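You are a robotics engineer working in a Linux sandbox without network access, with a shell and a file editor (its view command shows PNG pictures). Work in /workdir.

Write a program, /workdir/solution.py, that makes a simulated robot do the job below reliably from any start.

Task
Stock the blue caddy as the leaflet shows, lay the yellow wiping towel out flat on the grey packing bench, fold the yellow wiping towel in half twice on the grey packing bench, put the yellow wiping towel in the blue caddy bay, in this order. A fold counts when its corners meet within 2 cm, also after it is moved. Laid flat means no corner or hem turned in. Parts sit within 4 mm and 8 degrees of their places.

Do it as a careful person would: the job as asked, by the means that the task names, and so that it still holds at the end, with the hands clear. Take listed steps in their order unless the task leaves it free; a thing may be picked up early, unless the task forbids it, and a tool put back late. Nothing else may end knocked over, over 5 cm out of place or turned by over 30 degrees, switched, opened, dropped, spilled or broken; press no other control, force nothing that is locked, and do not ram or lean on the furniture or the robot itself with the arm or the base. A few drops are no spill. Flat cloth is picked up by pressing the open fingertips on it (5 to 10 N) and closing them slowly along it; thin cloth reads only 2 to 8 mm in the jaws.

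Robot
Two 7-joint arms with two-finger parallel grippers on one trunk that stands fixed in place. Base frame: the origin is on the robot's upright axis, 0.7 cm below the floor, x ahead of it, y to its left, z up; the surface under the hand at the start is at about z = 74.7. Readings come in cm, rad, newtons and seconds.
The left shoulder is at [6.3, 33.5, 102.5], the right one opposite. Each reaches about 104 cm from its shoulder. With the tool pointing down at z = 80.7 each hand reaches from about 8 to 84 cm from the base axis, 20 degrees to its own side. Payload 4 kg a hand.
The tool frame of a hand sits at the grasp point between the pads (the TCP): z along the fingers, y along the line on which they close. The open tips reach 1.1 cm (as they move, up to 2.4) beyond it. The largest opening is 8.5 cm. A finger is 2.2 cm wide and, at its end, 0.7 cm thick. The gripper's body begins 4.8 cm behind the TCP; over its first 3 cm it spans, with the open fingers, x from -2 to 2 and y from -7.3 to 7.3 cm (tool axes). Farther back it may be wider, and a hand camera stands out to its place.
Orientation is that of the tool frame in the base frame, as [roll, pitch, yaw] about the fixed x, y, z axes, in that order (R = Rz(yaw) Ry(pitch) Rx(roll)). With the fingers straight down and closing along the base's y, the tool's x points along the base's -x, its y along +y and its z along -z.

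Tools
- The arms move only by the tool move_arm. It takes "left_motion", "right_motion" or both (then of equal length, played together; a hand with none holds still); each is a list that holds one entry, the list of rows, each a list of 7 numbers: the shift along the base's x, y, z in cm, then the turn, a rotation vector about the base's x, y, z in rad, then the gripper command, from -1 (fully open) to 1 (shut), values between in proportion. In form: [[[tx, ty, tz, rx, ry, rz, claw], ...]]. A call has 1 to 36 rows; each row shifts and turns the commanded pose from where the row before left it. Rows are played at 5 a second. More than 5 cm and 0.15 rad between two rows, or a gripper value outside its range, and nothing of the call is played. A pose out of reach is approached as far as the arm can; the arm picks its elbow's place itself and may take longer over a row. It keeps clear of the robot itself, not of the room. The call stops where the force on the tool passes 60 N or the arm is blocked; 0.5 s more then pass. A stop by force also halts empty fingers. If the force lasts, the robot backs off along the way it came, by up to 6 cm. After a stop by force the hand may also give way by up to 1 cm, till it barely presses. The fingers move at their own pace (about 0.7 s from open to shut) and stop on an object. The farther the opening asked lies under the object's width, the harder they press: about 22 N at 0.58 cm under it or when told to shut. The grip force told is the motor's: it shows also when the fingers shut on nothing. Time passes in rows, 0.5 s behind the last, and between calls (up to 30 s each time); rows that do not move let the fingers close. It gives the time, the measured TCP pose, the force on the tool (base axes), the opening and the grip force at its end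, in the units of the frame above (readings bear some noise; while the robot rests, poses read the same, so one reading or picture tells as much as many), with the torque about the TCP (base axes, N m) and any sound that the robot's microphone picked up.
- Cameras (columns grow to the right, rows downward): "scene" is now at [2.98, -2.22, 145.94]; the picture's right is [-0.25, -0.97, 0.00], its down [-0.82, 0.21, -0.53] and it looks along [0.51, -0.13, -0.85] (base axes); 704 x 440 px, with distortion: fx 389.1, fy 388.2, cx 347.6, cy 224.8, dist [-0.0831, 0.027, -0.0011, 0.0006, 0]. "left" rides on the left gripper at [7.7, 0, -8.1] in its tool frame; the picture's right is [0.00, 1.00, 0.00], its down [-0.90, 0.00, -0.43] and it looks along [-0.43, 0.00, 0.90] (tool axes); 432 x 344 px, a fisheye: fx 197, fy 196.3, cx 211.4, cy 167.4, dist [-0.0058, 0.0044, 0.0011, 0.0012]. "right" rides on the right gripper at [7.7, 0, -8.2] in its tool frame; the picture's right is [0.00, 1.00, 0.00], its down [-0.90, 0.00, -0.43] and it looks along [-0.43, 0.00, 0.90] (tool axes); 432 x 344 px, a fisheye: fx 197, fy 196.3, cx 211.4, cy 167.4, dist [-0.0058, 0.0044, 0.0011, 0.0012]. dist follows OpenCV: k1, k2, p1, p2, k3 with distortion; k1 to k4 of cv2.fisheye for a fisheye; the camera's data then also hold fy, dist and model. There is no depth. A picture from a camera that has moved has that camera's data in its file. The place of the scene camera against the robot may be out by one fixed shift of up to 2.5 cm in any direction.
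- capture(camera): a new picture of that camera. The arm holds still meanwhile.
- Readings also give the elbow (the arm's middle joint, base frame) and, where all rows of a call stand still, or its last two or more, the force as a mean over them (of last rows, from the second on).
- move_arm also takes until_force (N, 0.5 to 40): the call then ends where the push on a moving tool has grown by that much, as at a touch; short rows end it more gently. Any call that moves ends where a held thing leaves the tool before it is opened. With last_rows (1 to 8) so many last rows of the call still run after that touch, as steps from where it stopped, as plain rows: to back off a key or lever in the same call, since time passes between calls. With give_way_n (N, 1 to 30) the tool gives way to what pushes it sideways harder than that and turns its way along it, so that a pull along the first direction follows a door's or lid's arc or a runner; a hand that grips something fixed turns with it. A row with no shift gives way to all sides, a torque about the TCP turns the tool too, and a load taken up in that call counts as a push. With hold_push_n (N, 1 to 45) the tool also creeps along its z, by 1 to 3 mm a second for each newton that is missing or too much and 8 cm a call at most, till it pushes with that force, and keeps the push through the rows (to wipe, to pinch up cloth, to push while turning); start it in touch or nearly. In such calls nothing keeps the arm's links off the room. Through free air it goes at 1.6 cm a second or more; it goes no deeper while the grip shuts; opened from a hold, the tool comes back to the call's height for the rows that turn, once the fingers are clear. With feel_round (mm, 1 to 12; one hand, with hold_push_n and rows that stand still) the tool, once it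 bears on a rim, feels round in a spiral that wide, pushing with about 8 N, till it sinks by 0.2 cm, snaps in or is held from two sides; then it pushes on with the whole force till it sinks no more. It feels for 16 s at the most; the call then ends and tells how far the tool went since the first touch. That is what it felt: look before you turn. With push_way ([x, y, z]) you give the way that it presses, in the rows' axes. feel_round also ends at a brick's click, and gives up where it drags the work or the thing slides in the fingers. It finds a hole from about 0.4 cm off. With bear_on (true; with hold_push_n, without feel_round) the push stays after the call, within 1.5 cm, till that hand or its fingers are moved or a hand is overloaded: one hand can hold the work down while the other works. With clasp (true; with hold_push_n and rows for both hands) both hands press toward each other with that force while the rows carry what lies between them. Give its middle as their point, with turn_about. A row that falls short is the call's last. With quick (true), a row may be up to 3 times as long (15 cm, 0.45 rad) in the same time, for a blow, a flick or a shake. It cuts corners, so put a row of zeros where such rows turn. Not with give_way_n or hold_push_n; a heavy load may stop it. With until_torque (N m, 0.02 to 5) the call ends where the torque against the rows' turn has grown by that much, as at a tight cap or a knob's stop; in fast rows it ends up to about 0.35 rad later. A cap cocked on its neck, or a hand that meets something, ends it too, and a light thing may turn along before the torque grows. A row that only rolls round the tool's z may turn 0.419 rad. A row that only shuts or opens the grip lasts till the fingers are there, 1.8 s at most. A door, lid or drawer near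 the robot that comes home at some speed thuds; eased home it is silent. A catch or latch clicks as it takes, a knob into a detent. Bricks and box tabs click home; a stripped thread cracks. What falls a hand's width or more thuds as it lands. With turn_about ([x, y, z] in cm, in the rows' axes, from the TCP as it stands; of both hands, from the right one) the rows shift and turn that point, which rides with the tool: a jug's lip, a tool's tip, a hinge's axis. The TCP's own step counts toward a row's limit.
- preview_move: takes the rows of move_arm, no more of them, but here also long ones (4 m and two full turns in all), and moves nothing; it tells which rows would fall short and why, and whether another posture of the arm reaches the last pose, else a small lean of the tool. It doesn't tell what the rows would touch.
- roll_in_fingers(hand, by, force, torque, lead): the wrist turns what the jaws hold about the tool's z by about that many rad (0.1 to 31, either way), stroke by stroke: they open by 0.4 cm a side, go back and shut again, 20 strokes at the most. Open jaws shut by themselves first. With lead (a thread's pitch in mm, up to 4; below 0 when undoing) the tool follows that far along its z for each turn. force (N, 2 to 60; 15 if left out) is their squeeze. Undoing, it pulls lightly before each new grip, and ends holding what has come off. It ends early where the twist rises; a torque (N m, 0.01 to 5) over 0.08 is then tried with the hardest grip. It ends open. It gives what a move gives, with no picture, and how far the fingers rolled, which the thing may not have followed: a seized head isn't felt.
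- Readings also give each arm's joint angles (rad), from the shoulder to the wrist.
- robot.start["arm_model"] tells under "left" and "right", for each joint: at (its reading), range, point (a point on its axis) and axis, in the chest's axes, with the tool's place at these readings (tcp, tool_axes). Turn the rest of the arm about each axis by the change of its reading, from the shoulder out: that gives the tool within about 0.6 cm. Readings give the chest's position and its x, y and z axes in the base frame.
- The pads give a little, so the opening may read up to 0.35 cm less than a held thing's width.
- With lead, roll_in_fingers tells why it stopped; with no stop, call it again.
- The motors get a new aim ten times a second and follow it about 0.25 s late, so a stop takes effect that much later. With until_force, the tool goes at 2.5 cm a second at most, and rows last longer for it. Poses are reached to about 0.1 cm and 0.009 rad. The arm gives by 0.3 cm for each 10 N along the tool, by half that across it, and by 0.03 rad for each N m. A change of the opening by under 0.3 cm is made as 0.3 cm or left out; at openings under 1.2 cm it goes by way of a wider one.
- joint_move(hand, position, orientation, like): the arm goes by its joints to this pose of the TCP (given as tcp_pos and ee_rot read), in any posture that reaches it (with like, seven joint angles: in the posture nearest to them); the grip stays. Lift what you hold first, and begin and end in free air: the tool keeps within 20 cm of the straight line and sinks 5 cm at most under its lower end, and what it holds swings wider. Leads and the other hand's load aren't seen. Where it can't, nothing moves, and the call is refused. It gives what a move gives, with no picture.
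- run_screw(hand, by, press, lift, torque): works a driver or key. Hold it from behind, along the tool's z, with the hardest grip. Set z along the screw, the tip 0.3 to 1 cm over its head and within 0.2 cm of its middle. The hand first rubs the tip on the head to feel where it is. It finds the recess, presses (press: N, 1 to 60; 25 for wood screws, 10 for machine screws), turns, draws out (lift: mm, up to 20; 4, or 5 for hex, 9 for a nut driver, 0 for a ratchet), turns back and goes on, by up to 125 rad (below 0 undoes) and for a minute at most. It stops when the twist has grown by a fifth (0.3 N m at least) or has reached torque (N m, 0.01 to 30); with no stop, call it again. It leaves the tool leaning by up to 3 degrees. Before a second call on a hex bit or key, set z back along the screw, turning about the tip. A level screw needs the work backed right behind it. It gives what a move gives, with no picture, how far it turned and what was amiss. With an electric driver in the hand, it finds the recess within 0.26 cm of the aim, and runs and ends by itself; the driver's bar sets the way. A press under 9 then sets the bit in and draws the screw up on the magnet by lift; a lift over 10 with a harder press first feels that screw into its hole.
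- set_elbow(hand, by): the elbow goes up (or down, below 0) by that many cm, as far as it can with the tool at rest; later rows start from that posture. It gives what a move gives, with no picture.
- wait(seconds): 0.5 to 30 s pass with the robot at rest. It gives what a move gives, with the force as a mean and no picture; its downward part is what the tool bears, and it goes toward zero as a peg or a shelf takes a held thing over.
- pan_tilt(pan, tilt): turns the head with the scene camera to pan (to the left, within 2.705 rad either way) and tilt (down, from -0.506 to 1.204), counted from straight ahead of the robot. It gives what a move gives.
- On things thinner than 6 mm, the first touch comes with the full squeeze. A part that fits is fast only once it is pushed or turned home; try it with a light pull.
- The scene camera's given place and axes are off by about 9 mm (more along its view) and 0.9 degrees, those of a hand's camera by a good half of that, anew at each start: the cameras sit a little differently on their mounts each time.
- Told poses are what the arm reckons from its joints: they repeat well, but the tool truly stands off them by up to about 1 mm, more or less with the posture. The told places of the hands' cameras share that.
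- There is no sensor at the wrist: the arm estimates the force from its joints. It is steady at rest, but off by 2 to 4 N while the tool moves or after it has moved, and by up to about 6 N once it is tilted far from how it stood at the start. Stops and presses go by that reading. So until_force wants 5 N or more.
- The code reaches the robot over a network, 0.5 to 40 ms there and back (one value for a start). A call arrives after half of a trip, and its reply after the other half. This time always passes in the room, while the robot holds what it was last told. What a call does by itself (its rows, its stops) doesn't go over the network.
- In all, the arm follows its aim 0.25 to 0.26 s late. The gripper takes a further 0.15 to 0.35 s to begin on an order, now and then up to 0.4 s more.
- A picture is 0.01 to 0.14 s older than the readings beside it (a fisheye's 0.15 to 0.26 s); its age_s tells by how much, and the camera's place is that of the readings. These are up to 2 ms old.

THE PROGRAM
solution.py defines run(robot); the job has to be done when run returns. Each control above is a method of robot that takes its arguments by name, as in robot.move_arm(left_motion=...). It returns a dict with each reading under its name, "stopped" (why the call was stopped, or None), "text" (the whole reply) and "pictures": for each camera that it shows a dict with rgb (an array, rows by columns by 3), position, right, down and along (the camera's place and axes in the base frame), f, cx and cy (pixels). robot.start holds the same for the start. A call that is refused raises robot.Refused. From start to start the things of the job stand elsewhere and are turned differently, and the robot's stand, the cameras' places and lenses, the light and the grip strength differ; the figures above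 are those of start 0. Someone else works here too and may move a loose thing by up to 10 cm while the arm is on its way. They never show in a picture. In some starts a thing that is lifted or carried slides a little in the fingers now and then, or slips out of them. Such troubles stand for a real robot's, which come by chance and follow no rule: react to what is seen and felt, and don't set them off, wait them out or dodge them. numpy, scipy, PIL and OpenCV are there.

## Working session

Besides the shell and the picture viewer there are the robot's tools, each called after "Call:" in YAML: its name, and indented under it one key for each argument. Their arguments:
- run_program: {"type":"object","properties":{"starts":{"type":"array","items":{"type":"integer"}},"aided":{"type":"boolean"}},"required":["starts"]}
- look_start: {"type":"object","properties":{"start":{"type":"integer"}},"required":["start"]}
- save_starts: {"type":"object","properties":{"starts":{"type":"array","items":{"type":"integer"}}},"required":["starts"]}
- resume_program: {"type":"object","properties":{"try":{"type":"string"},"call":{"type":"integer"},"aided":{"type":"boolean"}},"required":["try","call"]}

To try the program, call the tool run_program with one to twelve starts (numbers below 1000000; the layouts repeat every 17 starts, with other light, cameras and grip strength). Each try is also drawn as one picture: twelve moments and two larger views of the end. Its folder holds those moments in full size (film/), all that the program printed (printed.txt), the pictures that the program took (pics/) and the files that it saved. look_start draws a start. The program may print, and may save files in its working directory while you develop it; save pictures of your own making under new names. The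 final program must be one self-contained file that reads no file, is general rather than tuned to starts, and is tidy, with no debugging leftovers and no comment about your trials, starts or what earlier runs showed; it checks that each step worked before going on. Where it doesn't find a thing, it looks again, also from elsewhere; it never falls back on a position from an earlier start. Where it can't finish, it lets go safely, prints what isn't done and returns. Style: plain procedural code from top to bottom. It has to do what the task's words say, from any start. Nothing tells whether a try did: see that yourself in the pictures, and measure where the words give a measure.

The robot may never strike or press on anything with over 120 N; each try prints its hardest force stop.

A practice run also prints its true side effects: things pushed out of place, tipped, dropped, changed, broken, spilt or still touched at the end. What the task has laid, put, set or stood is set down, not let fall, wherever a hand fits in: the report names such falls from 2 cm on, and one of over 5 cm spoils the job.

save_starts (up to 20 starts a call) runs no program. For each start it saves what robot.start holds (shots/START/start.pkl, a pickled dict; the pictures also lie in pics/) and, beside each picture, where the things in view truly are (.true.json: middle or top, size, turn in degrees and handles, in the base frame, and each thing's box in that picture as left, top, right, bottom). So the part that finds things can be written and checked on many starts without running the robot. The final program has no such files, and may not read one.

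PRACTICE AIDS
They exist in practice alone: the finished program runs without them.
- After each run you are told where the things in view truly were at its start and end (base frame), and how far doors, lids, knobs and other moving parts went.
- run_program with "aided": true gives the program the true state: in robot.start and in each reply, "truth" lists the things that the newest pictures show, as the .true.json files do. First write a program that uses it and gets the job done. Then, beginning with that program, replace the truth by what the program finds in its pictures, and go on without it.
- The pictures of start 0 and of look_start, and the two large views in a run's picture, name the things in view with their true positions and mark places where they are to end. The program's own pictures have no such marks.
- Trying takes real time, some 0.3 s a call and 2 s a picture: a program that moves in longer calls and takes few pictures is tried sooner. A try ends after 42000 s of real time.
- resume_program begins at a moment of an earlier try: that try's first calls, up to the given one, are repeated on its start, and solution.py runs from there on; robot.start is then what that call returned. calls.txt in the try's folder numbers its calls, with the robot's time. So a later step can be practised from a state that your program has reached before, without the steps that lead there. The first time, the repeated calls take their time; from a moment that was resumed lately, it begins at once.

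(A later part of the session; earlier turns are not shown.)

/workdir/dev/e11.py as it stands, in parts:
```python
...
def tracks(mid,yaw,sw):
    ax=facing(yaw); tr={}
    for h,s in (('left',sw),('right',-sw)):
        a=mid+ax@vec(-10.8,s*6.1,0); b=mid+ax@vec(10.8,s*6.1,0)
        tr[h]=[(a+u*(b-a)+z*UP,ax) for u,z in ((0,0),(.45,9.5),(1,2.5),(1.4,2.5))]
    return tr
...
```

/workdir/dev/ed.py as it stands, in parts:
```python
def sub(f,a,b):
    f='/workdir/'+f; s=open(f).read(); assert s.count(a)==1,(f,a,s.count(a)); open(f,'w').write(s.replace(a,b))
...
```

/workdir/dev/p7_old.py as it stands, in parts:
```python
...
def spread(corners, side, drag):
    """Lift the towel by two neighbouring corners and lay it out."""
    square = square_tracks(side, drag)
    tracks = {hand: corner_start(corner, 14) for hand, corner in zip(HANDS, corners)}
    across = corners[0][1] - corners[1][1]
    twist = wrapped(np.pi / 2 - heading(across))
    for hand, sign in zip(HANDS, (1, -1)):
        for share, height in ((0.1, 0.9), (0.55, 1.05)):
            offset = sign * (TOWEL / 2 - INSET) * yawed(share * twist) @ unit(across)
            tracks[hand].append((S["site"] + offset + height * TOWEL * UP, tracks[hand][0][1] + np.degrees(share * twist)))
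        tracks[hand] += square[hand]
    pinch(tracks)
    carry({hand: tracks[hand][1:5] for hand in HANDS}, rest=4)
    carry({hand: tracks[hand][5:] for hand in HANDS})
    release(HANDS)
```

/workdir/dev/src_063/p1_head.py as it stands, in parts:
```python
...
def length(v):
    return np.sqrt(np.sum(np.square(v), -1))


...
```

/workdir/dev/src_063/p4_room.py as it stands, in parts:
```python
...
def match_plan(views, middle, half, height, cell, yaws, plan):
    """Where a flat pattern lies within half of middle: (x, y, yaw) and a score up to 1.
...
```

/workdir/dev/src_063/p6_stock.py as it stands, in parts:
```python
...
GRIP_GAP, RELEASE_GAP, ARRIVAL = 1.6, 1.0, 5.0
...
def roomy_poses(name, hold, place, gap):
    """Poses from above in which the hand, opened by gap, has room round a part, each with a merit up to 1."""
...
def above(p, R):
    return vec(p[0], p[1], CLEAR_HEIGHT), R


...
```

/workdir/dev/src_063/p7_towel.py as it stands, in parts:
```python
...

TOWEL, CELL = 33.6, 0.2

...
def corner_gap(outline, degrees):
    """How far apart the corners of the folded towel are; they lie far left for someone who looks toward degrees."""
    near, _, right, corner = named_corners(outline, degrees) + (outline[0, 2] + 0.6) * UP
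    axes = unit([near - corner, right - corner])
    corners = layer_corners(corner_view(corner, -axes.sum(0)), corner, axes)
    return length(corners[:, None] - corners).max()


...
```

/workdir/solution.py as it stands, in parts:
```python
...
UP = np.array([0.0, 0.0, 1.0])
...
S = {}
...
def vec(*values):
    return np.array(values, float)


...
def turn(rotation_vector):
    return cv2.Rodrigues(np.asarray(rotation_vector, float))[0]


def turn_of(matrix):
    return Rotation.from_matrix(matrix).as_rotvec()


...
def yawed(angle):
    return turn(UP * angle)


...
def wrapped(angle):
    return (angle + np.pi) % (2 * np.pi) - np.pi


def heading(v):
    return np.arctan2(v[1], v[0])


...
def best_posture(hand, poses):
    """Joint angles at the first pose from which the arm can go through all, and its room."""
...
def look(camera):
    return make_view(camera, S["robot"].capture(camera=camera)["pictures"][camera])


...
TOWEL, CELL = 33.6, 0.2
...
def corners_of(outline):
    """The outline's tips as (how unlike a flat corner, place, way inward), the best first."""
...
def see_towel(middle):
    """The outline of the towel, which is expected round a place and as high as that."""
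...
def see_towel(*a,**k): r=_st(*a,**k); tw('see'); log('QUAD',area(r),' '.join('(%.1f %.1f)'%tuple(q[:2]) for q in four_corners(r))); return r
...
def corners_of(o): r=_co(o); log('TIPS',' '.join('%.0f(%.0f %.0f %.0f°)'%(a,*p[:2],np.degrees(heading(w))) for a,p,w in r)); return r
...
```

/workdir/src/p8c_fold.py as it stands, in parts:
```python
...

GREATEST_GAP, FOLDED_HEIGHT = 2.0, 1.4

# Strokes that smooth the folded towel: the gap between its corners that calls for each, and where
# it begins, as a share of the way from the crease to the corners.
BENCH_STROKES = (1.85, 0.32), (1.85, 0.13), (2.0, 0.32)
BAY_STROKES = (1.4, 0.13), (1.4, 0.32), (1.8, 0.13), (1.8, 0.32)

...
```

```bash
cd /workdir; python3 - <<'E'
exec(open('/workdir/dev/ed.py').read())
sub('src/p8c_fold.py','''BENCH_STROKES = (1.85, 0.32), (1.85, 0.13), (2.0, 0.32)
BAY_STROKES = (1.4, 0.13), (1.4, 0.32), (1.8, 0.13), (1.8, 0.32)''','''BENCH_STROKES = (2.2, 0.5), (1.85, 0.32), (1.85, 0.13), (1.85, 0.5)
BAY_STROKES = (1.4, 0.13), (1.4, 0.32), (1.8, 0.13), (1.8, 0.32), (1.85, 0.5)''')
sub('src/p7_towel.py','''    return length(corners[:, None] - corners).max()
''','''    gap = length(corners[:, None] - corners).max()
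    return gap if gap > 0.5 else GREATEST_GAP  # a top corner that is not made out may be curled back
''')
sub('src/p7_towel.py','TOWEL, CELL = 33.6, 0.2','TOWEL, GREATEST_GAP, FOLDED_HEIGHT = 33.6, 2.0, 1.4\nCELL = 0.2')
sub('src/p8c_fold.py','GREATEST_GAP, FOLDED_HEIGHT = 2.0, 1.4\n\n','')
E
awk 'length>120{print FILENAME":"FNR": "length}' src/*.py; cat src/p1_head.py src/p2_arm.py
```

```text
src/p4_room.py:176: 121
src/p6_stock.py:109: 121
src/p6_stock.py:116: 123
src/p8a_handle.py:171: 122
src/p8b_lay.py:13: 123
src/p8b_lay.py:60: 123
src/p8b_lay.py:92: 126
"""Stock the call-out caddy, then lay out, fold and stow the yellow towel.

Lengths are in cm, angles in rad unless a name says degrees.  All planning is
done in the bench frame, which is measured anew at every start: its origin is
on the bench top under the caddy's middle, x runs from the bay to the holes,
y to the left and z up.
"""
import contextlib
import itertools
import re

import cv2
import numpy as np
from scipy.ndimage import maximum_filter1d
from scipy.spatial.transform import Rotation

HANDS = ("left", "right")
UP = np.array([0.0, 0.0, 1.0])
WIDEST, EMPTY = 8.5, 1.1
NOMINAL_BENCH_HEIGHT = 74.2

# The caddy in its own axes: half size, heights, and where the insert begins.
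CADDY_HALF = (16.5, 11.1)
CADDY_FLOOR, INSERT_TOP, CADDY_RIM, INSERT_FRONT, BAY_MIDDLE = 0.5, 3.13, 3.6, 5.17, -5.6
STAND_HALF, STAND_TOP = (15.5, 7.2), 1.9

# The leaflet's steps in order: each part and its hole (x, y, radius seen from above).
HOLES = {
    "hydrometer": (13.15, 2.19, 1.08),
    "water bottle": (13.15, 7.55, 2.47),
    "grease tub": (13.15, -7.9, 2.3),
    "soda bottle": (13.15, -2.7, 2.1),
    "minus adapter": (7.56, 2.6, 1.58),
    "plus adapter": (7.56, 7.6, 1.14),
    "fuse tube": (7.56, -7.9, 1.39),
    "brush": (7.56, -2.7, 1.6),
}

# All parts are round: (height, radius, colour of the face that ends there), from the foot up.
PROFILES = {
    "hydrometer": [(0, 0.98, "white"), (4.6, 0.98, "white"), (5.8, 0.97, "green"), (7.0, 0.97, "yellow"),
                   (8.2, 0.98, "red"), (10.1, 1.0, "white"), (10.1, 1.12, "red"), (11.9, 1.81, "red"),
                   (13.75, 1.39, "red"), (14.4, 0, "red")],
    "water bottle": [(0, 2.38, "white"), (10.25, 2.42, "white"), (11.8, 1.16, "white"), (13.42, 1.17, "blue"),
                     (13.42, 0, "blue")],
    "grease tub": [(0, 2.06, "green"), (5.33, 2.21, "green"), (5.33, 0, "green")],
    "soda bottle": [(0, 1.92, "yellow"), (8.1, 1.97, "yellow"), (9.83, 1.13, "yellow"), (11.4, 1.16, "black"),
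                    (11.4, 0, "black")],
    "minus adapter": [(0, 1.0, "black"), (2.97, 1.06, "black"), (2.97, 0.88, "black"), (4.75, 0.8, "brass"),
                      (4.75, 0, "brass")],
    "plus adapter": [(0, 1.0, "red"), (2.97, 1.07, "red"), (2.97, 0.88, "red"), (4.77, 0.81, "brass"),
                     (4.77, 0, "brass")],
    "fuse tube": [(0, 1.16, "orange"), (6.64, 1.31, "orange"), (6.64, 0, "orange")],
    "brush": [(0, 1.44, "steel"), (3.9, 1.48, "steel"), (4.2, 1.38, "steel"), (8.0, 1.32, "steel"),
              (8.6, 1.02, "steel"), (8.6, 0, "steel")],
}

# Colours as the shares of red and green (each with its spread) and a range of
# brightness, where the room's grey has the brightness 1.
COLOURS = {
    "red": (0.59, 0.09, 0.22, 0.04, 0.25, 3.0),
    "orange": (0.56, 0.055, 0.305, 0.022, 0.3, 3.0),
    "brass": (0.495, 0.045, 0.37, 0.02, 0.3, 3.0),
    "yellow": (0.475, 0.05, 0.4, 0.025, 0.4, 3.0),
    "towel": (0.52, 0.085, 0.385, 0.035, 0.12, 3.0),
    "green": (0.27, 0.06, 0.47, 0.06, 0.2, 3.0),
    "blue": (0.19, 0.055, 0.3, 0.04, 0.3, 3.0),
    "wood": (0.42, 0.035, 0.338, 0.02, 0.4, 3.0),
    "black": (0.34, 0.08, 0.333, 0.05, 0.0, 0.4),
    "white": (0.333, 0.035, 0.333, 0.025, 0.7, 3.0),
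    "steel": (0.337, 0.07, 0.333, 0.03, 0.35, 3.0),
    "insert": (0.33, 0.03, 0.333, 0.02, 0.3, 0.8),
}

# What has been measured so far; filled in by run().
S = {}


class Trouble(Exception):
    """A step did not work out."""


class Slip(Trouble):
    """The fingers lost what they held."""


class NoWay(Trouble):
    """No way was found to do a step, so it was not begun."""


# ---------------------------------------------------------------- geometry

def vec(*values):
    return np.array(values, float)


def length(v):
    return np.sqrt(np.sum(np.square(v), -1))


def unit(v):
    v = np.asarray(v)
    return v / (length(v)[..., None] + 1e-9)


def turn(rotation_vector):
    return cv2.Rodrigues(np.asarray(rotation_vector, float))[0]


def turn_of(matrix):
    return Rotation.from_matrix(matrix).as_rotvec()


def shortest_turn(start, end):
    """The turn that takes one unit vector to another."""
    return turn(unit(np.cross(start, end) + [0, 1e-5, 0]) * np.arccos(np.clip(start @ end, -1, 1)))


def angle_between(first, second):
    """The angle of the turn from one orientation to another."""
    return np.arccos(np.clip((np.sum(first * second) - 1) / 2, -1, 1))


def yawed(angle):
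    return turn(UP * angle)


def flat_way(degrees):
    return yawed(np.radians(degrees))[:, 0]


def wrapped(angle):
    return (angle + np.pi) % (2 * np.pi) - np.pi


def heading(v):
    return np.arctan2(v[1], v[0])


def tool_down(yaw_degrees, lean_degrees=0.0):
    """Tool orientation with level jaws.  At yaw 0 the camera is on the -x side;
    a positive lean tips the wrist toward the camera's side."""
    lean = turn([0.0, -np.radians(lean_degrees), 0.0])
    return yawed(np.radians(yaw_degrees)) @ lean @ np.diag([-1.0, 1.0, -1.0])


def circle(count):
    angles = np.arange(count) * 2 * np.pi / count
    return np.c_[np.cos(angles), np.sin(angles)]


def grid(*axes):
    return np.stack(np.meshgrid(*axes, indexing="ij"), -1).astype(float)


def to_base(p):
    return S["origin"] + p @ S["axes"].T


def to_bench(p):
    return (np.asarray(p, float) - S["origin"]) @ S["axes"]


# -------------------------------------------------------------------- arms

FINGER_BLOCKS = 9
ARM_RADIUS, AMPLE_ROOM = 6.5, 3.0
TALLEST, CLEAR_HEIGHT = 15.0, 21.0
SWIVELS = (0.0, 0.4, -0.4, 0.8, -0.8, 1.2, -1.2)
CHEST_FRONT, MAST, MAST_ROOM = 11.0, (-12.0, 0.0), 16.0
WRIST_LENGTH, WRIST_REACH, PAD = 31.0, 71.0, 1.1

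# The hand as balls (x, y, z in tool axes, radius), for keeping the arms apart.
HAND_BALLS = np.array([(0, 2.3, -0.5, 1.8), (0, -2.3, -0.5, 1.8), (0, 4, -5, 2.4), (0, -4, -5, 2.4), (0, 4, -8.5, 2.8),
                       (0, -4, -8.5, 2.8), (0, 0, -8, 3), (0, 0, -13, 4.2), (0, 0, -19, 4.4), (0, 0, -25, 5),
                       (8.4, 0, -10, 2.8), (6, 2.5, -16, 3.3), (6, -2.5, -16, 3.3), (-4.4, 0, -11, 2.3)])


def prism(half_width, outline, middle=0.0):
    """Corners of a block with the given (y, z) outline, in tool axes."""
    return np.array([(middle + s * half_width, y, z) for s in (-1, 1) for y, z in outline])


def oblong(half_width, low, high):
    return [(-half_width, low), (half_width, low), (half_width, high), (-half_width, high)]


def tip_reach(width):
    """How far the fingertips reach beyond the TCP at an opening."""
    return np.sqrt(5.715 ** 2 - (width / 2 - 0.6) ** 2) - 3.3


def hand_blocks(width):
    """The hand as convex blocks; the first FINGER_BLOCKS show in its own camera."""
    w, tip = width / 2, tip_reach(width)
    knuckle = (6.3 + 0.28 * w - 0.025 * w * w, -6.6 - 0.72 * w)
    blocks = []
    for s in (-1, 1):
        for half_width, outline in (
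                (1.1, [(w, tip), (w + 0.75, tip), (w + 1.3, tip - 1.2), (w + 1.3, tip - 4.5), (w, tip - 4.5)]),
                (1.4, [(w + 0.3, tip - 4.1), (w + 3.1, tip - 4.7), (w + 3.2, tip - 5.8), (w + 0.3, tip - 5.6)]),
                (1.5, [(w + 1.9, tip - 5.2), (w + 3.2, tip - 4.9), knuckle, (3.6, -9.0)]),
                (2.0, [(w + 0.1, tip - 4.4), (w + 1.4, tip - 4.6), (2.2, -8.2), (0.5, -7.8)])):
            blocks.append(prism(half_width, [(s * y, z) for y, z in outline]))
    blocks.append(prism(1.9, [(-2.2, -5.2), (2.2, -5.2), (4.2, -8.6), (3.8, -11.0), (-3.8, -11.0), (-4.2, -8.6)]))
    blocks.append(prism(1.7, oblong(1.6, -12.0, -8.2), 8.4))
    blocks.append(prism(1.8, oblong(1.2, -13.2, -10.8), 5.3))
    blocks.append(prism(1.3, oblong(1.8, -12.8, -8.8), -4.4))
    blocks.append(prism(2.5, oblong(4.8, -18.0, -14.2), 6.0))
    for radius, low, high in ((3.9, -16.0, -10.6), (4.2, -26.0, -16.0), (6.0, -36.0, -26.0)):
        blocks.append(np.array([(radius * x, radius * y, z) for z in (low, high) for x, y in circle(10)]))
    return blocks


def hand_cloud(width):
    """Points all over the hand, in tool axes."""
    key = round(2 * width)
    if key not in S["clouds"]:
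        blocks = hand_blocks(key / 2)
        t = np.linspace(0, 1, 7)[:, None, None, None]
        points = np.vstack(blocks + [(t * b[:, None] + (1 - t) * b[None]).reshape(-1, 3) for b in blocks])
        cell = np.select([points[:, 2] > -2.5, points[:, 2] > -14], [0.7, 1.3], 2.6)[:, None]
        kept = np.unique(np.c_[np.floor(points / cell), cell], axis=0, return_index=True)[1]
        S["clouds"][key] = points[kept]
    return S["clouds"][key]


def pose(hand):
    reading = S["reading"]
    R = Rotation.from_euler("xyz", reading[hand + "_ee_rot"]).as_matrix()
    return to_bench(reading[hand + "_tcp_pos"]), S["axes"].T @ R


def opening(hand):
    return S["reading"][hand + "_grip_width"]


def joint_angles(hand):
    return np.array(S["reading"][hand + "_joint angles"], float)


def shoulder(hand):
    return arm_frames(hand, joint_angles(hand))[2][1]


def tip_pose(hand, point, R):
    """The tool pose with the shut fingertips' lowest edge at a point, tipped toward the shoulder if it is too far."""
    root = shoulder(hand)
    about = unit(np.cross(UP, root - point))
    for angle in np.arange(0, 1.5, 0.04):
        tilted = turn(about * angle) @ R
        p = point - tip_reach(0.0) * tilted[:, 2] + PAD * abs(tilted[2, 0]) * UP
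        if length(p - WRIST_LENGTH * tilted[:, 2] - root) < WRIST_REACH:
            break
    return p, tilted


def arm_frames(hand, q):
    """The TCP's pose and the joints' places and axes at the joint angles q."""
    model = S["arms"][hand]
    R, t, joints, axes = S["axes"].T, to_bench(S["reading"]["chest position"]), [], []
    for point, axis, angle in zip(model["point"], model["axis"], q - model["at"]):
        joints.append(R @ point + t)
        axes.append(R @ axis)
        step = turn(axis * angle)
        R, t = R @ step, t + R @ (point - step @ point)
    return R @ model["tcp"] + t, R @ model["tool_axes"].T, np.array(joints), np.array(axes)


def solve_arm(hand, q, p, R, free=(0, 1, 2, 3, 4, 5, 6)):
    """Joint angles near q for a pose, or None."""
    q, free = np.array(q, float), list(free)
    for _ in range(25):
        at, axes_now, joints, axes = arm_frames(hand, q)
        error = np.r_[(p - at) / 40, cv2.Rodrigues(R @ axes_now.T)[0][:, 0]]
        if length(error) < 0.002:
            return q
        slopes = np.vstack([np.cross(axes, at - joints).T / 40, axes.T])[:, free]
        step = slopes.T @ np.linalg.solve(slopes @ slopes.T + 0.002 * np.eye(6), error)
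        q[free] += step / max(1, np.abs(step).max() / 0.5)
    return None


def posture(hand, p, R, swivel):
    """Elbow-up joint angles for a pose, with the third joint at swivel, or None."""
    model = S["arms"][hand]
    wrist = to_base(p - WRIST_LENGTH * R[:, 2]) - model["point"][1]
    q = vec(heading(wrist) * np.sign(model["axis"][0, 2]), 0.5, 0, 1.5, 0, 1.1, 0)
    _, axes_now, _, axes = arm_frames(hand, q)
    q[6] = heading(R[:, 0] @ axes_now) * np.sign(axes[6] @ axes_now[:, 2])
    for angle in (0.0, swivel):
        q[2] = angle
        q = solve_arm(hand, q, p, R, (0, 1, 3, 4, 5, 6))
        if q is None:
            return None
    return wrapped(q)


def wall_room(q, joints):
    """The room of elbow and forearm by the wall; an elbow that is swung toward it tends to go on that way."""
    return S["wall"] - ARM_RADIUS - max(joints[4, 1], joints[3, 1] + 15 * max(-q[2] - 0.2, 0))


def arm_ease(hand, q):
    """The arm's room in cm: from the wall, the bench, the chest and (scaled) from its joints' ends."""
    if q is None:
        return -np.inf
    joints = arm_frames(hand, q)[2]
    low, high = S["arms"][hand]["range"].T
    return min(wall_room(q, joints), joints[3:5, 2].min() - TALLEST - ARM_RADIUS,
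               to_base(joints[5])[0] - CHEST_FRONT - ARM_RADIUS, length(to_base(joints[3])[:2] - MAST) - MAST_ROOM,
               25 * np.minimum(q - low, high - q).min() - 1, 15 * (q[3] - 0.4), 20 * (abs(q[5]) - 0.15))


def arm_balls(hand, q):
    """Hand and arm as balls (x, y, z, radius)."""
    p, R, joints, _ = arm_frames(hand, q)
    return np.r_[np.c_[p + HAND_BALLS[:, :3] @ R.T, HAND_BALLS[:, 3]],
                 np.c_[np.linspace(joints[[1, 3]], joints[[3, 5]], 7).reshape(-1, 3), [ARM_RADIUS] * 14]]


def other_arm(hand):
    other = HANDS[hand == "left"]
    return arm_balls(other, joint_angles(other))


def ball_room(first, second):
    """The least gap between two sets of balls, or between two series of such sets."""
    first, second = np.asarray(first)[..., :, None, :], np.asarray(second)[..., None, :, :]
    return np.min(length(first[..., :3] - second[..., :3]) - first[..., 3] - second[..., 3])


def between(start, end, step=4.0, turn_step=0.13):
    """Evenly spaced poses on the straight way from one pose to another."""
    shift, rotation = end[0] - start[0], turn_of(end[1] @ start[1].T)
    count = int(max(length(shift) / step, length(rotation) / turn_step)) + 1
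    return [(start[0] + shift * k / count, turn(rotation * k / count) @ start[1]) for k in range(1, count + 1)]


def path_ease(hand, q, poses, balls=None):
    """The least room that the arm has, also from some balls, on straight ways through the poses, beginning at q."""
    least = arm_ease(hand, q)
    for start, end in zip(poses, poses[1:]):
        for p, R in between(start, end, 6.0, 0.25):
            if least < 0:
                return least
            q = solve_arm(hand, q, p, R)
            least = min(least, arm_ease(hand, q))
            if balls is not None and q is not None:
                least = min(least, ball_room(arm_balls(hand, q), balls))
    return least


def best_posture(hand, poses):
    """Joint angles at the first pose from which the arm can go through all, and its room."""
    best = None, -np.inf
    for swivel in SWIVELS:
        q = posture(hand, *poses[0][:2], swivel)
        best = max(best, (q, path_ease(hand, q, poses)), key=lambda option: option[1])
        if best[1] > AMPLE_ROOM + 1:
            break
    return best


def command(name, **arguments):
    robot = S["robot"]
    try:
        S["reading"] = getattr(robot, name)(**arguments)
    except robot.Refused as refusal:
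        raise NoWay(f"{name} was refused: {refusal}") from None
    return S["reading"]["stopped"]


def raise_elbows():
    """Bring the elbows up, where they are least in the way, while the hands stay put."""
    for hand in HANDS:
        if abs(joint_angles(hand)[2]) > 0.3 and arm_ease(hand, posture(hand, *pose(hand), 0.0)) > 0:
            with contextlib.suppress(NoWay):
                command("set_elbow", hand=hand, by=25)


def play(steps, tries, **options):
    """Play poses (position, orientation, opening) as rows; returns whether the move ended at a touch."""
    rows = {hand: [] for hand in steps}
    for hand, poses in steps.items():
        for start, (p, R, width) in zip([pose(hand)] + poses, poses):
            change = np.ravel([p - start[0], turn_of(R @ start[1].T)] @ S["axes"].T)
            rows[hand].append(np.r_[change, 1 - 2 * width / WIDEST].round(6).tolist())
    for first in range(0, len(rows[hand]), 36):
        stopped = command("move_arm", **{h + "_motion": [rows[h][first:first + 36]] for h in steps}, **options)
        if stopped and "as much as was asked" in stopped:
            return True
        if stopped and "left the tool" not in stopped:
            raise Trouble(f"a move was stopped: {stopped}")
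        if stopped and (S["hold"] is not None or set(steps) & set(S["pinched"])):
            raise Slip("the fingers lost their hold")
        ended = re.search(r"(?:stopped in|out of reach).*?row (\d+)", S["reading"]["text"])
        if ended and not tries:
            raise Trouble("a pose was out of reach")
        if ended:
            raise_elbows()
            return glide({h: steps[h][first + int(ended[1]) - 1:] for h in steps}, 4.5, tries=tries - 1, **options)
    if S["hold"] is not None and opening("left") < EMPTY:
        raise Slip("the fingers are empty")
    if any(length(pose(hand)[0] - steps[hand][-1][0]) > 1.5 for hand in steps):
        raise Trouble("a hand fell short")
    q = joint_angles("left")
    if q[2] < -0.5 and wall_room(q, arm_frames("left", q)[2]) < AMPLE_ROOM + 1:
        raise_elbows()
    return False


def glide(paths, step=4.0, rest=0, tries=2, **options):
    """Move hands on straight lines through waypoints (position, orientation[, opening]).

    With until_force, returns whether the move ended at a touch.
    """
    at, steps = {hand: pose(hand) for hand in paths}, {hand: [] for hand in paths}
    for waypoints in zip(*paths.values()):
        count = max(len(between(at[hand], goal, step)) for hand, goal in zip(paths, waypoints))
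        shares = np.cumsum(np.r_[0.3, 0.7, np.ones(count - 2), 0.7, 0.3] if count > 2 else np.ones(count)) / count
        for hand, goal in zip(paths, waypoints):
            (p, R), at[hand] = at[hand], goal[:2]
            S["jaws"][hand] = width = goal[2] if len(goal) > 2 else S["jaws"][hand]
            steps[hand] += [(p + k * (goal[0] - p), turn(k * turn_of(goal[1] @ R.T)) @ R, width) for k in shares]
    return play({hand: poses + poses[-1:] * rest for hand, poses in steps.items()}, tries, **options)


def shift_hand(hand, by, step=4.0, **options):
    p, R = pose(hand)
    return glide({hand: [(p + by, R)]}, step, **options)


def set_jaws(hands, *widths):
    glide({hand: [(*pose(hand), width) for width in widths] for hand in hands}, rest=1)


def hand_room(poses, width=WIDEST):
    """The least distance between the hand and its surroundings over some poses."""
    return min(room_distance(p + hand_cloud(width) @ R.T).min() for p, R in poses)


def swing_room(hand, start, end):
    """The least room that hand and arm have on an even move of all joints."""
    way = np.linspace(start, end, int(np.abs(end - start).max() / 0.12) + 3)[1:-1]
    return min(hand_room([arm_frames(hand, q)[:2] for q in way], opening(hand)),
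               min(S["wall"] - ARM_RADIUS - arm_frames(hand, q)[2][3, 1] for q in way))


def swing(hand, q, p, R):
    angles = Rotation.from_matrix(S["axes"] @ R).as_euler("xyz")
    stopped = command("joint_move", hand=hand, position=to_base(p).tolist(), orientation=angles.tolist(),
                      like=q.tolist())
    if stopped:
        raise Trouble(f"a move was stopped: {stopped}")


def travel(hand, poses, twist=np.inf):
    """Take an empty hand through free air to the first pose, in a posture that suits all of them.

    The present posture is kept if it serves and its third joint is within twist of the best one's.
    """
    here, goal = pose(hand), poses[0][:2]
    q, ease = best_posture(hand, poses)
    if ease < 0:
        raise Trouble(f"the {hand} hand cannot reach {np.round(goal[0])}")
    needed = min(hand_room([here, goal], opening(hand)) - 0.3, 1.5)
    if (abs(joint_angles(hand)[2] - q[2]) < twist
            and path_ease(hand, joint_angles(hand), [here] + poses) >= min(ease, AMPLE_ROOM) - 0.5
            and path_ease(hand, joint_angles(hand), [here, goal], other_arm(hand)) > 0
            and hand_room(between(here, goal), opening(hand)) > needed):
        glide({hand: [goal]}, rest=1)
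        return
    if swing_room(hand, joint_angles(hand), q) >= min(needed, ease):
        with contextlib.suppress(NoWay):
            swing(hand, q, *goal)
            return
    detour = tip_pose(hand, vec(-4, 0 if hand == "left" else -35, 30), tool_down(150))
    swing(hand, best_posture(hand, [detour])[0], *detour)
    swing(hand, q, *goal)


def rise(hand, height=CLEAR_HEIGHT):
    if pose(hand)[0][2] < height - 0.5:
        shift_hand(hand, UP * (height - pose(hand)[0][2]))
```

```bash
cd /workdir; awk 'length>120{print FILENAME":"FNR": "$0}' src/*.py; cat src/p8b_lay.py; sed -n 103,120p src/p6_stock.py; sed -n 172,179p src/p4_room.py
```

```text
src/p4_room.py:176:         place, score = match_plan([look("scene")], (50, 10), 55, 2.0, 0.5, np.radians(np.arange(-39, 40, 3)), caddy_plan)
src/p6_stock.py:109:             for (a, grip), (b, release) in itertools.product(grips, grips and roomy_poses(name, hold, end, RELEASE_GAP)):
src/p6_stock.py:116:                     chances[key] = 30 if held and stop is grip else 3 * (best_posture("left", [above(*stop), stop])[1] > 1)
src/p8a_handle.py:171:         paths[hand] = [(p, R, max(width / 2, S["jaws"][hand])), ((p + raised) / 2, R, width)] + [(raised, R)] * 3 + [back]
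src/p8b_lay.py:13:                           turn(share * turn_of(end_axes @ axes.T)) @ axes) for share, height in ((0.1, 0.9), (0.55, 1.05))]
src/p8b_lay.py:60:     tips, options = [tip for tip in corners_of(see_towel(S["site"])) if 20 < length(tip[1] - right[-1][0]) < TOWEL + 2], []
src/p8b_lay.py:92:         askew = np.degrees(np.abs(wrapped(vec(heading(first[2]), heading(second[2]) - np.pi / 2) - heading(hem) - np.pi / 4)))
# ----------------------------------------------------- laying the towel out

def square_tracks(starts, side, drag):
    """Tracks that lift the towel by a left and a right corner and lay it out with these near (side -1) or far (1)."""
    tracks, across = {}, unit((starts[0][0] - starts[1][0]) * [1, 1, 0])
    twist = wrapped(np.pi / 2 - heading(across))
    for hand, (point, axes), sign in zip(HANDS, starts, (1, -1)):
        corner = TOWEL / 2 * vec(side, sign, 0)
        end, end_axes = by_corner(S["site"] + corner, -corner, side * sign)
        offset = 0.97 * (end - S["site"])[1] * across
        tracks[hand] = [(point, axes), (point + 14 * UP, axes)]
        tracks[hand] += [(S["site"] + yawed(share * twist) @ offset + height * TOWEL * UP,
                          turn(share * turn_of(end_axes @ axes.T)) @ axes) for share, height in ((0.1, 0.9), (0.55, 1.05))]
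        tracks[hand] += laying(end, end_axes, 90 + 90 * side, TOWEL - 2, drag)
    return tracks


def straight_run(outline, first, way):
    """How far an outline goes on straight from one of its points, forward (1) or backward (-1)."""
    points = np.roll(outline, -first, 0)[::way][round(1.5 / CELL):round(TOWEL / CELL)]
    off = np.cross(unit(points[round(4 / CELL)] - points[0]), points - points[0])[:, 2]
    return 1.5 + CELL * np.argmax(np.r_[np.abs(off) > 0.3 + 0.08 * length(points - points[0]), True])


def trail(tips):
    """Hang the towel from a tip by the right hand and trail it over the bench; returns the hand's track from there."""
    anchor, options = vec(S["front"] + 5, S["site"][1] - 22, 0), []
    onward = [(anchor + [18, 2, 31], facing(80))] + laying(anchor, facing(80), 0, 26, 4, 2.0)
    finish = square_tracks([(anchor + [20, 15, 0], facing(225)), onward[-1]], 1, 2)["right"]
    for (_, place, inward), yaw, hem in itertools.product(tips[:3], (45, 135, 225), (-1, 1)):
        point, axes = by_corner(place, inward, hem)
        options.append({"right": [(point, axes), (point + 12 * UP, axes), (S["site"] + [10, 3, 36], facing(yaw))]
                        + laying(anchor + [0, 4, 0], facing(yaw), 43, 40, 1, 8.0) + onward + finish})
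    tracks = pinch(options, AT_CORNER)
    carry(tracks, 1, 4, step=3.0, rest=4)
    carry(tracks, 4, 8)
    return tracks["right"][7:14]


def unfurl(right, outline):
    """Open the towel that the right hand has trailed, going on along that hand's track.

    Trailed by a corner, the towel shows the opposite one.  Held by the first and by the hem beside
    the opposite one, it hangs in two unequal halves; laid down so, a neighbour of the first corner
    sticks out alone.  By these two it is laid out.
    """
    tail, options = np.argmax(length(outline - right[0][0])), []
    for run, way in sorted(((straight_run(outline, tail, way), way) for way in (1, -1)), reverse=True):
        steps = np.rint((np.clip(run - 3.5, 5, 9) * way + vec(-2, 0, 2)) / CELL).astype(int)
        before, hem, after = outline[(tail + steps) % len(outline)]
        axes = yawed(heading(after - before))
        line = hem + 1.4 * axes[:, 1] - right[0][0]
        span, turned = vec(0, length(line) - 1.5, 0), yawed(np.pi / 2 - heading(line)) @ axes
        options.append({"left": [(right[0][0] + line, axes)] + [(p + span, turned) for p, _ in right[1:]]})
    tracks = {"right": right, **pinch(options, AT_HEM)}
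    carry(tracks, 1, 3, rest=4)
    carry(tracks, 3)
    release(["left"])

    tips, options = [tip for tip in corners_of(see_towel(S["site"])) if 20 < length(tip[1] - right[-1][0]) < TOWEL + 2], []
    for (_, place, inward), hem, drag in itertools.product(tips, (1, -1), (6, 2)):
        if place[0] > right[-1][0][0] + 12:
            options.append(square_tracks([by_corner(place, inward, hem), right[-1]], 1, drag))
    lay_square(options)


def open_up(tips):
    """Trail the towel and open it.  If it trails too short, it is not held by a corner, and is taken by its tail."""
    for _ in range(3):
        right = trail(tips)
        outline = see_towel(S["site"] + [8, 3, 0]) * [1, 1, 0]
        if length(outline - right[0][0]).max() > TOWEL + 1:
            unfurl(right, outline)
            return
        put_down_towel()
        tips = sorted(corners_of(see_towel(S["site"])), key=lambda tip: -length(tip[1] - right[0][0]))


def lay_square(options):
    """Lift the towel by two neighbouring corners and lay it out, dragging it so that nothing stays tucked under."""
    tracks = pinch(options, AT_CORNER)
    carry(tracks, 1, 5, rest=4)
    carry(tracks, 5)
    release(HANDS, AT_CORNER[0] + 0.6, push=4.5)


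def neighbours(tips):
    """Pairs of tips (anticlockwise) that look like the ends of one hem, the best first."""
    pairs = []
    for first, second in itertools.permutations(tips, 2):
        hem = second[1] - first[1]
        askew = np.degrees(np.abs(wrapped(vec(heading(first[2]), heading(second[2]) - np.pi / 2) - heading(hem) - np.pi / 4)))
        if TOWEL - 11 < length(hem) < TOWEL + 1.5 and askew.max() < 35 and max(first[0], second[0]) < 25:
            pairs.append((first[0] + second[0] + 0.5 * askew.sum() + 2 * abs(length(hem) - TOWEL), first, second))
    return [pair[1:] for pair in sorted(pairs, key=lambda pair: pair[0])]


def spread(pairs):
    """Lay the towel out anew by one of some pairs of corners, keeping the same face up."""
    options = []
    for pair, (side, drags) in itertools.product(pairs[:3], ((1, (6, 2)), (-1, (12, 4)))):
        starts = [by_corner(*corner[1:], side * sign) for corner, sign in zip(pair[::-side], (1, -1))]
        if unit(starts[0][0] - starts[1][0])[1] > -0.3:
            options += [square_tracks(starts, side, drag) for drag in drags]
    lay_square(options)


def turn_over(starts, kind):
    """Pick the towel up at the first of some places that a hand can reach, and lay it down afresh."""
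    options = [{hand: [(point + height * UP, axes) for height in (0, 30)] + [(S["site"] + 36 * UP, axes)]
                + laying(S["site"] - [11, 0, 0], axes, 10, 28, 0, 3.0)}
               for (point, axes), hand in itertools.product(starts, HANDS)]
    tracks = pinch(options, kind)
    carry(tracks, 1)
    release(list(tracks))


def edge_places(outline, first):
    """Places to pinch all round an outline, beginning at a share of it."""
    places = []
    for share in first + 0.382 * np.arange(12):
        before, edge, after = outline[(int(share * len(outline)) + np.array([-10, 0, 10])) % len(outline)] * [1, 1, 0]
        axes = yawed(heading(after - before))
        places.append((edge + 2 * axes[:, 1], axes))
    return places


def is_flat(outline):
    """Whether an outline is that of the whole towel, with no corner or hem turned in."""
    corners = four_corners(outline)
    sides = length(corners - np.roll(corners, 1, 0))
    missing = length(outline[:, None, :2] - corners[:, :2]).min(0)
    return area(outline) > 0.94 * TOWEL ** 2 and np.abs(sides - TOWEL).max() < 1.6 and missing.max() < 1.0


def lay_out():
    """Work on the towel till it lies flat; returns its outline then."""
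    spreads = 0
    for count in range(14):
        park("right")
        outline = see_towel(S["site"])
        if is_flat(outline):
            return outline
        tips = corners_of(outline)
        try:
            with contextlib.suppress(NoWay):
                if spreads < (4 if area(outline) > 0.8 * TOWEL ** 2 else 1):
                    spreads += 1
                    spread(neighbours(tips))
                    continue
            spreads = 0
            try:
                open_up(tips)
            except NoWay:
                if S["towel"] is not outline:
                    raise
                turn_over(edge_places(outline, 0.3 * count), AT_HEM)
        except Trouble as trouble:
            print(f"towel: {trouble}; looking again")
            put_down_towel()
    raise Trouble("the towel does not come to lie flat")


    held, maps = S["hold"] is not None, skylines(name)
    starts = [(0.0, S["hold"], [(1.0, pose("left"))])] if held else [
        (penalty, hold, roomy_poses(name, hold, S["parts"][name], GRIP_GAP)) for penalty, hold in possible_holds(name)]
    for end in ends:
        choices, chances = [], {}
        for penalty, hold, grips in starts:
            for (a, grip), (b, release) in itertools.product(grips, grips and roomy_poses(name, hold, end, RELEASE_GAP)):
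                turning = 0.06 * angle_between(grip[1], release[1]) + 0.03 * angle_between(grip[1], tool_down(150))
                choices.append((penalty + turning - min(a, b) - 0.4 * (a + b), hold, grip, release))
        for _, hold, grip, release in sorted(choices, key=lambda choice: choice[0]):
            keys = [(k, *R.round(2).flat) for k, (_, R) in enumerate((grip, release))]
            for key, stop in zip(keys, (grip, release)):
                if key not in chances and chances.get(keys[0], 1) > 0:
                    chances[key] = 30 if held and stop is grip else 3 * (best_posture("left", [above(*stop), stop])[1] > 1)
            if all(chances.get(key, 0) > 0 for key in keys):
                carry = carry_path(name, hold, grip, release, maps) or []
                poses = [above(*grip), grip] + carry + [release, above(*release)]
                if carry and (path_ease("left", joint_angles("left"), poses[2:]) > 0 if held
    pan, tilt = S["reading"]["head pan, tilt"]
    for look_round in (0.0, 0.5, -0.5):
        if look_round:
            command("pan_tilt", pan=pan + look_round, tilt=tilt)
        place, score = match_plan([look("scene")], (50, 10), 55, 2.0, 0.5, np.radians(np.arange(-39, 40, 3)), caddy_plan)
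        if score > 0.3:
            shift_frame(vec(place[0], place[1], 0, place[2]))
            return
```

```bash
cd /workdir; python3 - <<'E'
exec(open('/workdir/dev/ed.py').read())
sub('src/p4_room.py','''        place, score = match_plan([look("scene")], (50, 10), 55, 2.0, 0.5, np.radians(np.arange(-39, 40, 3)), caddy_plan)''','''        place, score = match_plan([look("scene")], (50, 10), 55, 2.0, 0.5, np.radians(range(-39, 40, 3)), caddy_plan)''')
sub('src/p6_stock.py','''            for (a, grip), (b, release) in itertools.product(grips, grips and roomy_poses(name, hold, end, RELEASE_GAP)):
''','''            releases = roomy_poses(name, hold, end, RELEASE_GAP) if grips else []
            for (a, grip), (b, release) in itertools.product(grips, releases):
''')
sub('src/p6_stock.py','''                if key not in chances and chances.get(keys[0], 1) > 0:
                    chances[key] = 30 if held and stop is grip else 3 * (best_posture("left", [above(*stop), stop])[1] > 1)
''','''                if held and stop is grip:
                    chances.setdefault(key, 30)
                elif key not in chances and chances.get(keys[0], 1) > 0:
                    chances[key] = 3 if best_posture("left", [above(*stop), stop])[1] > 1 else 0
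''')
sub('src/p8a_handle.py','''        paths[hand] = [(p, R, max(width / 2, S["jaws"][hand])), ((p + raised) / 2, R, width)] + [(raised, R)] * 3 + [back]
''','''        paths[hand] = [(p, R, max(width / 2, S["jaws"][hand])), ((p + raised) / 2, R, width), *[(raised, R)] * 3, back]
''')
sub('src/p8b_lay.py','''        tracks[hand] += [(S["site"] + yawed(share * twist) @ offset + height * TOWEL * UP,
                          turn(share * turn_of(end_axes @ axes.T)) @ axes) for share, height in ((0.1, 0.9), (0.55, 1.05))]
''','''        for share, height in ((0.1, 0.9), (0.55, 1.05)):
            tracks[hand].append((S["site"] + yawed(share * twist) @ offset + height * TOWEL * UP,
                                 turn(share * turn_of(end_axes @ axes.T)) @ axes))
''')
sub('src/p8b_lay.py','''    tips, options = [tip for tip in corners_of(see_towel(S["site"])) if 20 < length(tip[1] - right[-1][0]) < TOWEL + 2], []
    for (_, place, inward), hem, drag in itertools.product(tips, (1, -1), (6, 2)):
        if place[0] > right[-1][0][0] + 12:
''','''    held, options = right[-1][0], []
    for (_, place, inward), hem, drag in itertools.product(corners_of(see_towel(S["site"])), (1, -1), (6, 2)):
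        if 20 < length(place - held) < TOWEL + 2 and place[0] > held[0] + 12:
''')
sub('src/p8b_lay.py','''        askew = np.degrees(np.abs(wrapped(vec(heading(first[2]), heading(second[2]) - np.pi / 2) - heading(hem) - np.pi / 4)))
''','''        inward = vec(heading(first[2]), heading(second[2])) - heading(hem)
        askew = np.degrees(np.abs(wrapped(inward - np.radians([45, 135]))))
''')
E
./mk.sh final; python3 -m pyflakes solution.py 2>&1 | head; awk 'length>120' solution.py | wc -l; grep -n "#" solution.py | grep -v "^[0-9]*:# ---" | cut -c1-170; wc solution.py; cp -r src dev/src_066
```

```text
python3.13: No module named pyflakes
0
22:# The caddy in its own axes: half size, heights, and where the insert begins.
27:# The leaflet's steps in order: each part and its hole (x, y, radius seen from above).
39:# All parts are round: (height, radius, colour of the face that ends there), from the foot up.
58:# Colours as the shares of red and green (each with its spread) and a range of
59:# brightness, where the room's grey has the brightness 1.
75:# What has been measured so far; filled in by run().
173:# The hand as balls (x, y, z in tool axes, radius), for keeping the arms apart.
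929:# These look alike from both ends, but for lettering on the top; with the least contrast that it has.
1119:    # From above, an empty hole looks much like the grey brush.
1224:# A place is a part's foot and axis.  A hold is the same in tool axes, and the
1225:# part's width between the jaws.
1227:# For each part: the height above its foot that the fingertips keep clear of, and its width above that.
1682:    return gap if gap > 0.5 else GREATEST_GAP  # a top corner that is not made out may be curled back
1701:# A track is a list of (point, axes) for a pinched place of the towel; the jaws
1702:# close along the first of the axes.  A kind of pinch is the opening that it
1703:# begins with, whether one finger stays put, whether it is to take the top layer
1704:# alone, and by how many degrees the jaws may be askew.
2105:# Strokes that smooth the folded towel: the gap between its corners that calls for each, and where
2106:# it begins, as a share of the way from the crease to the corners.
2287:    S["wall"] = CADDY_HALF[1] + 2 * STAND_HALF[1] + 5  # till it is measured: just beyond the stand
  2315  14802 110021 solution.py
```

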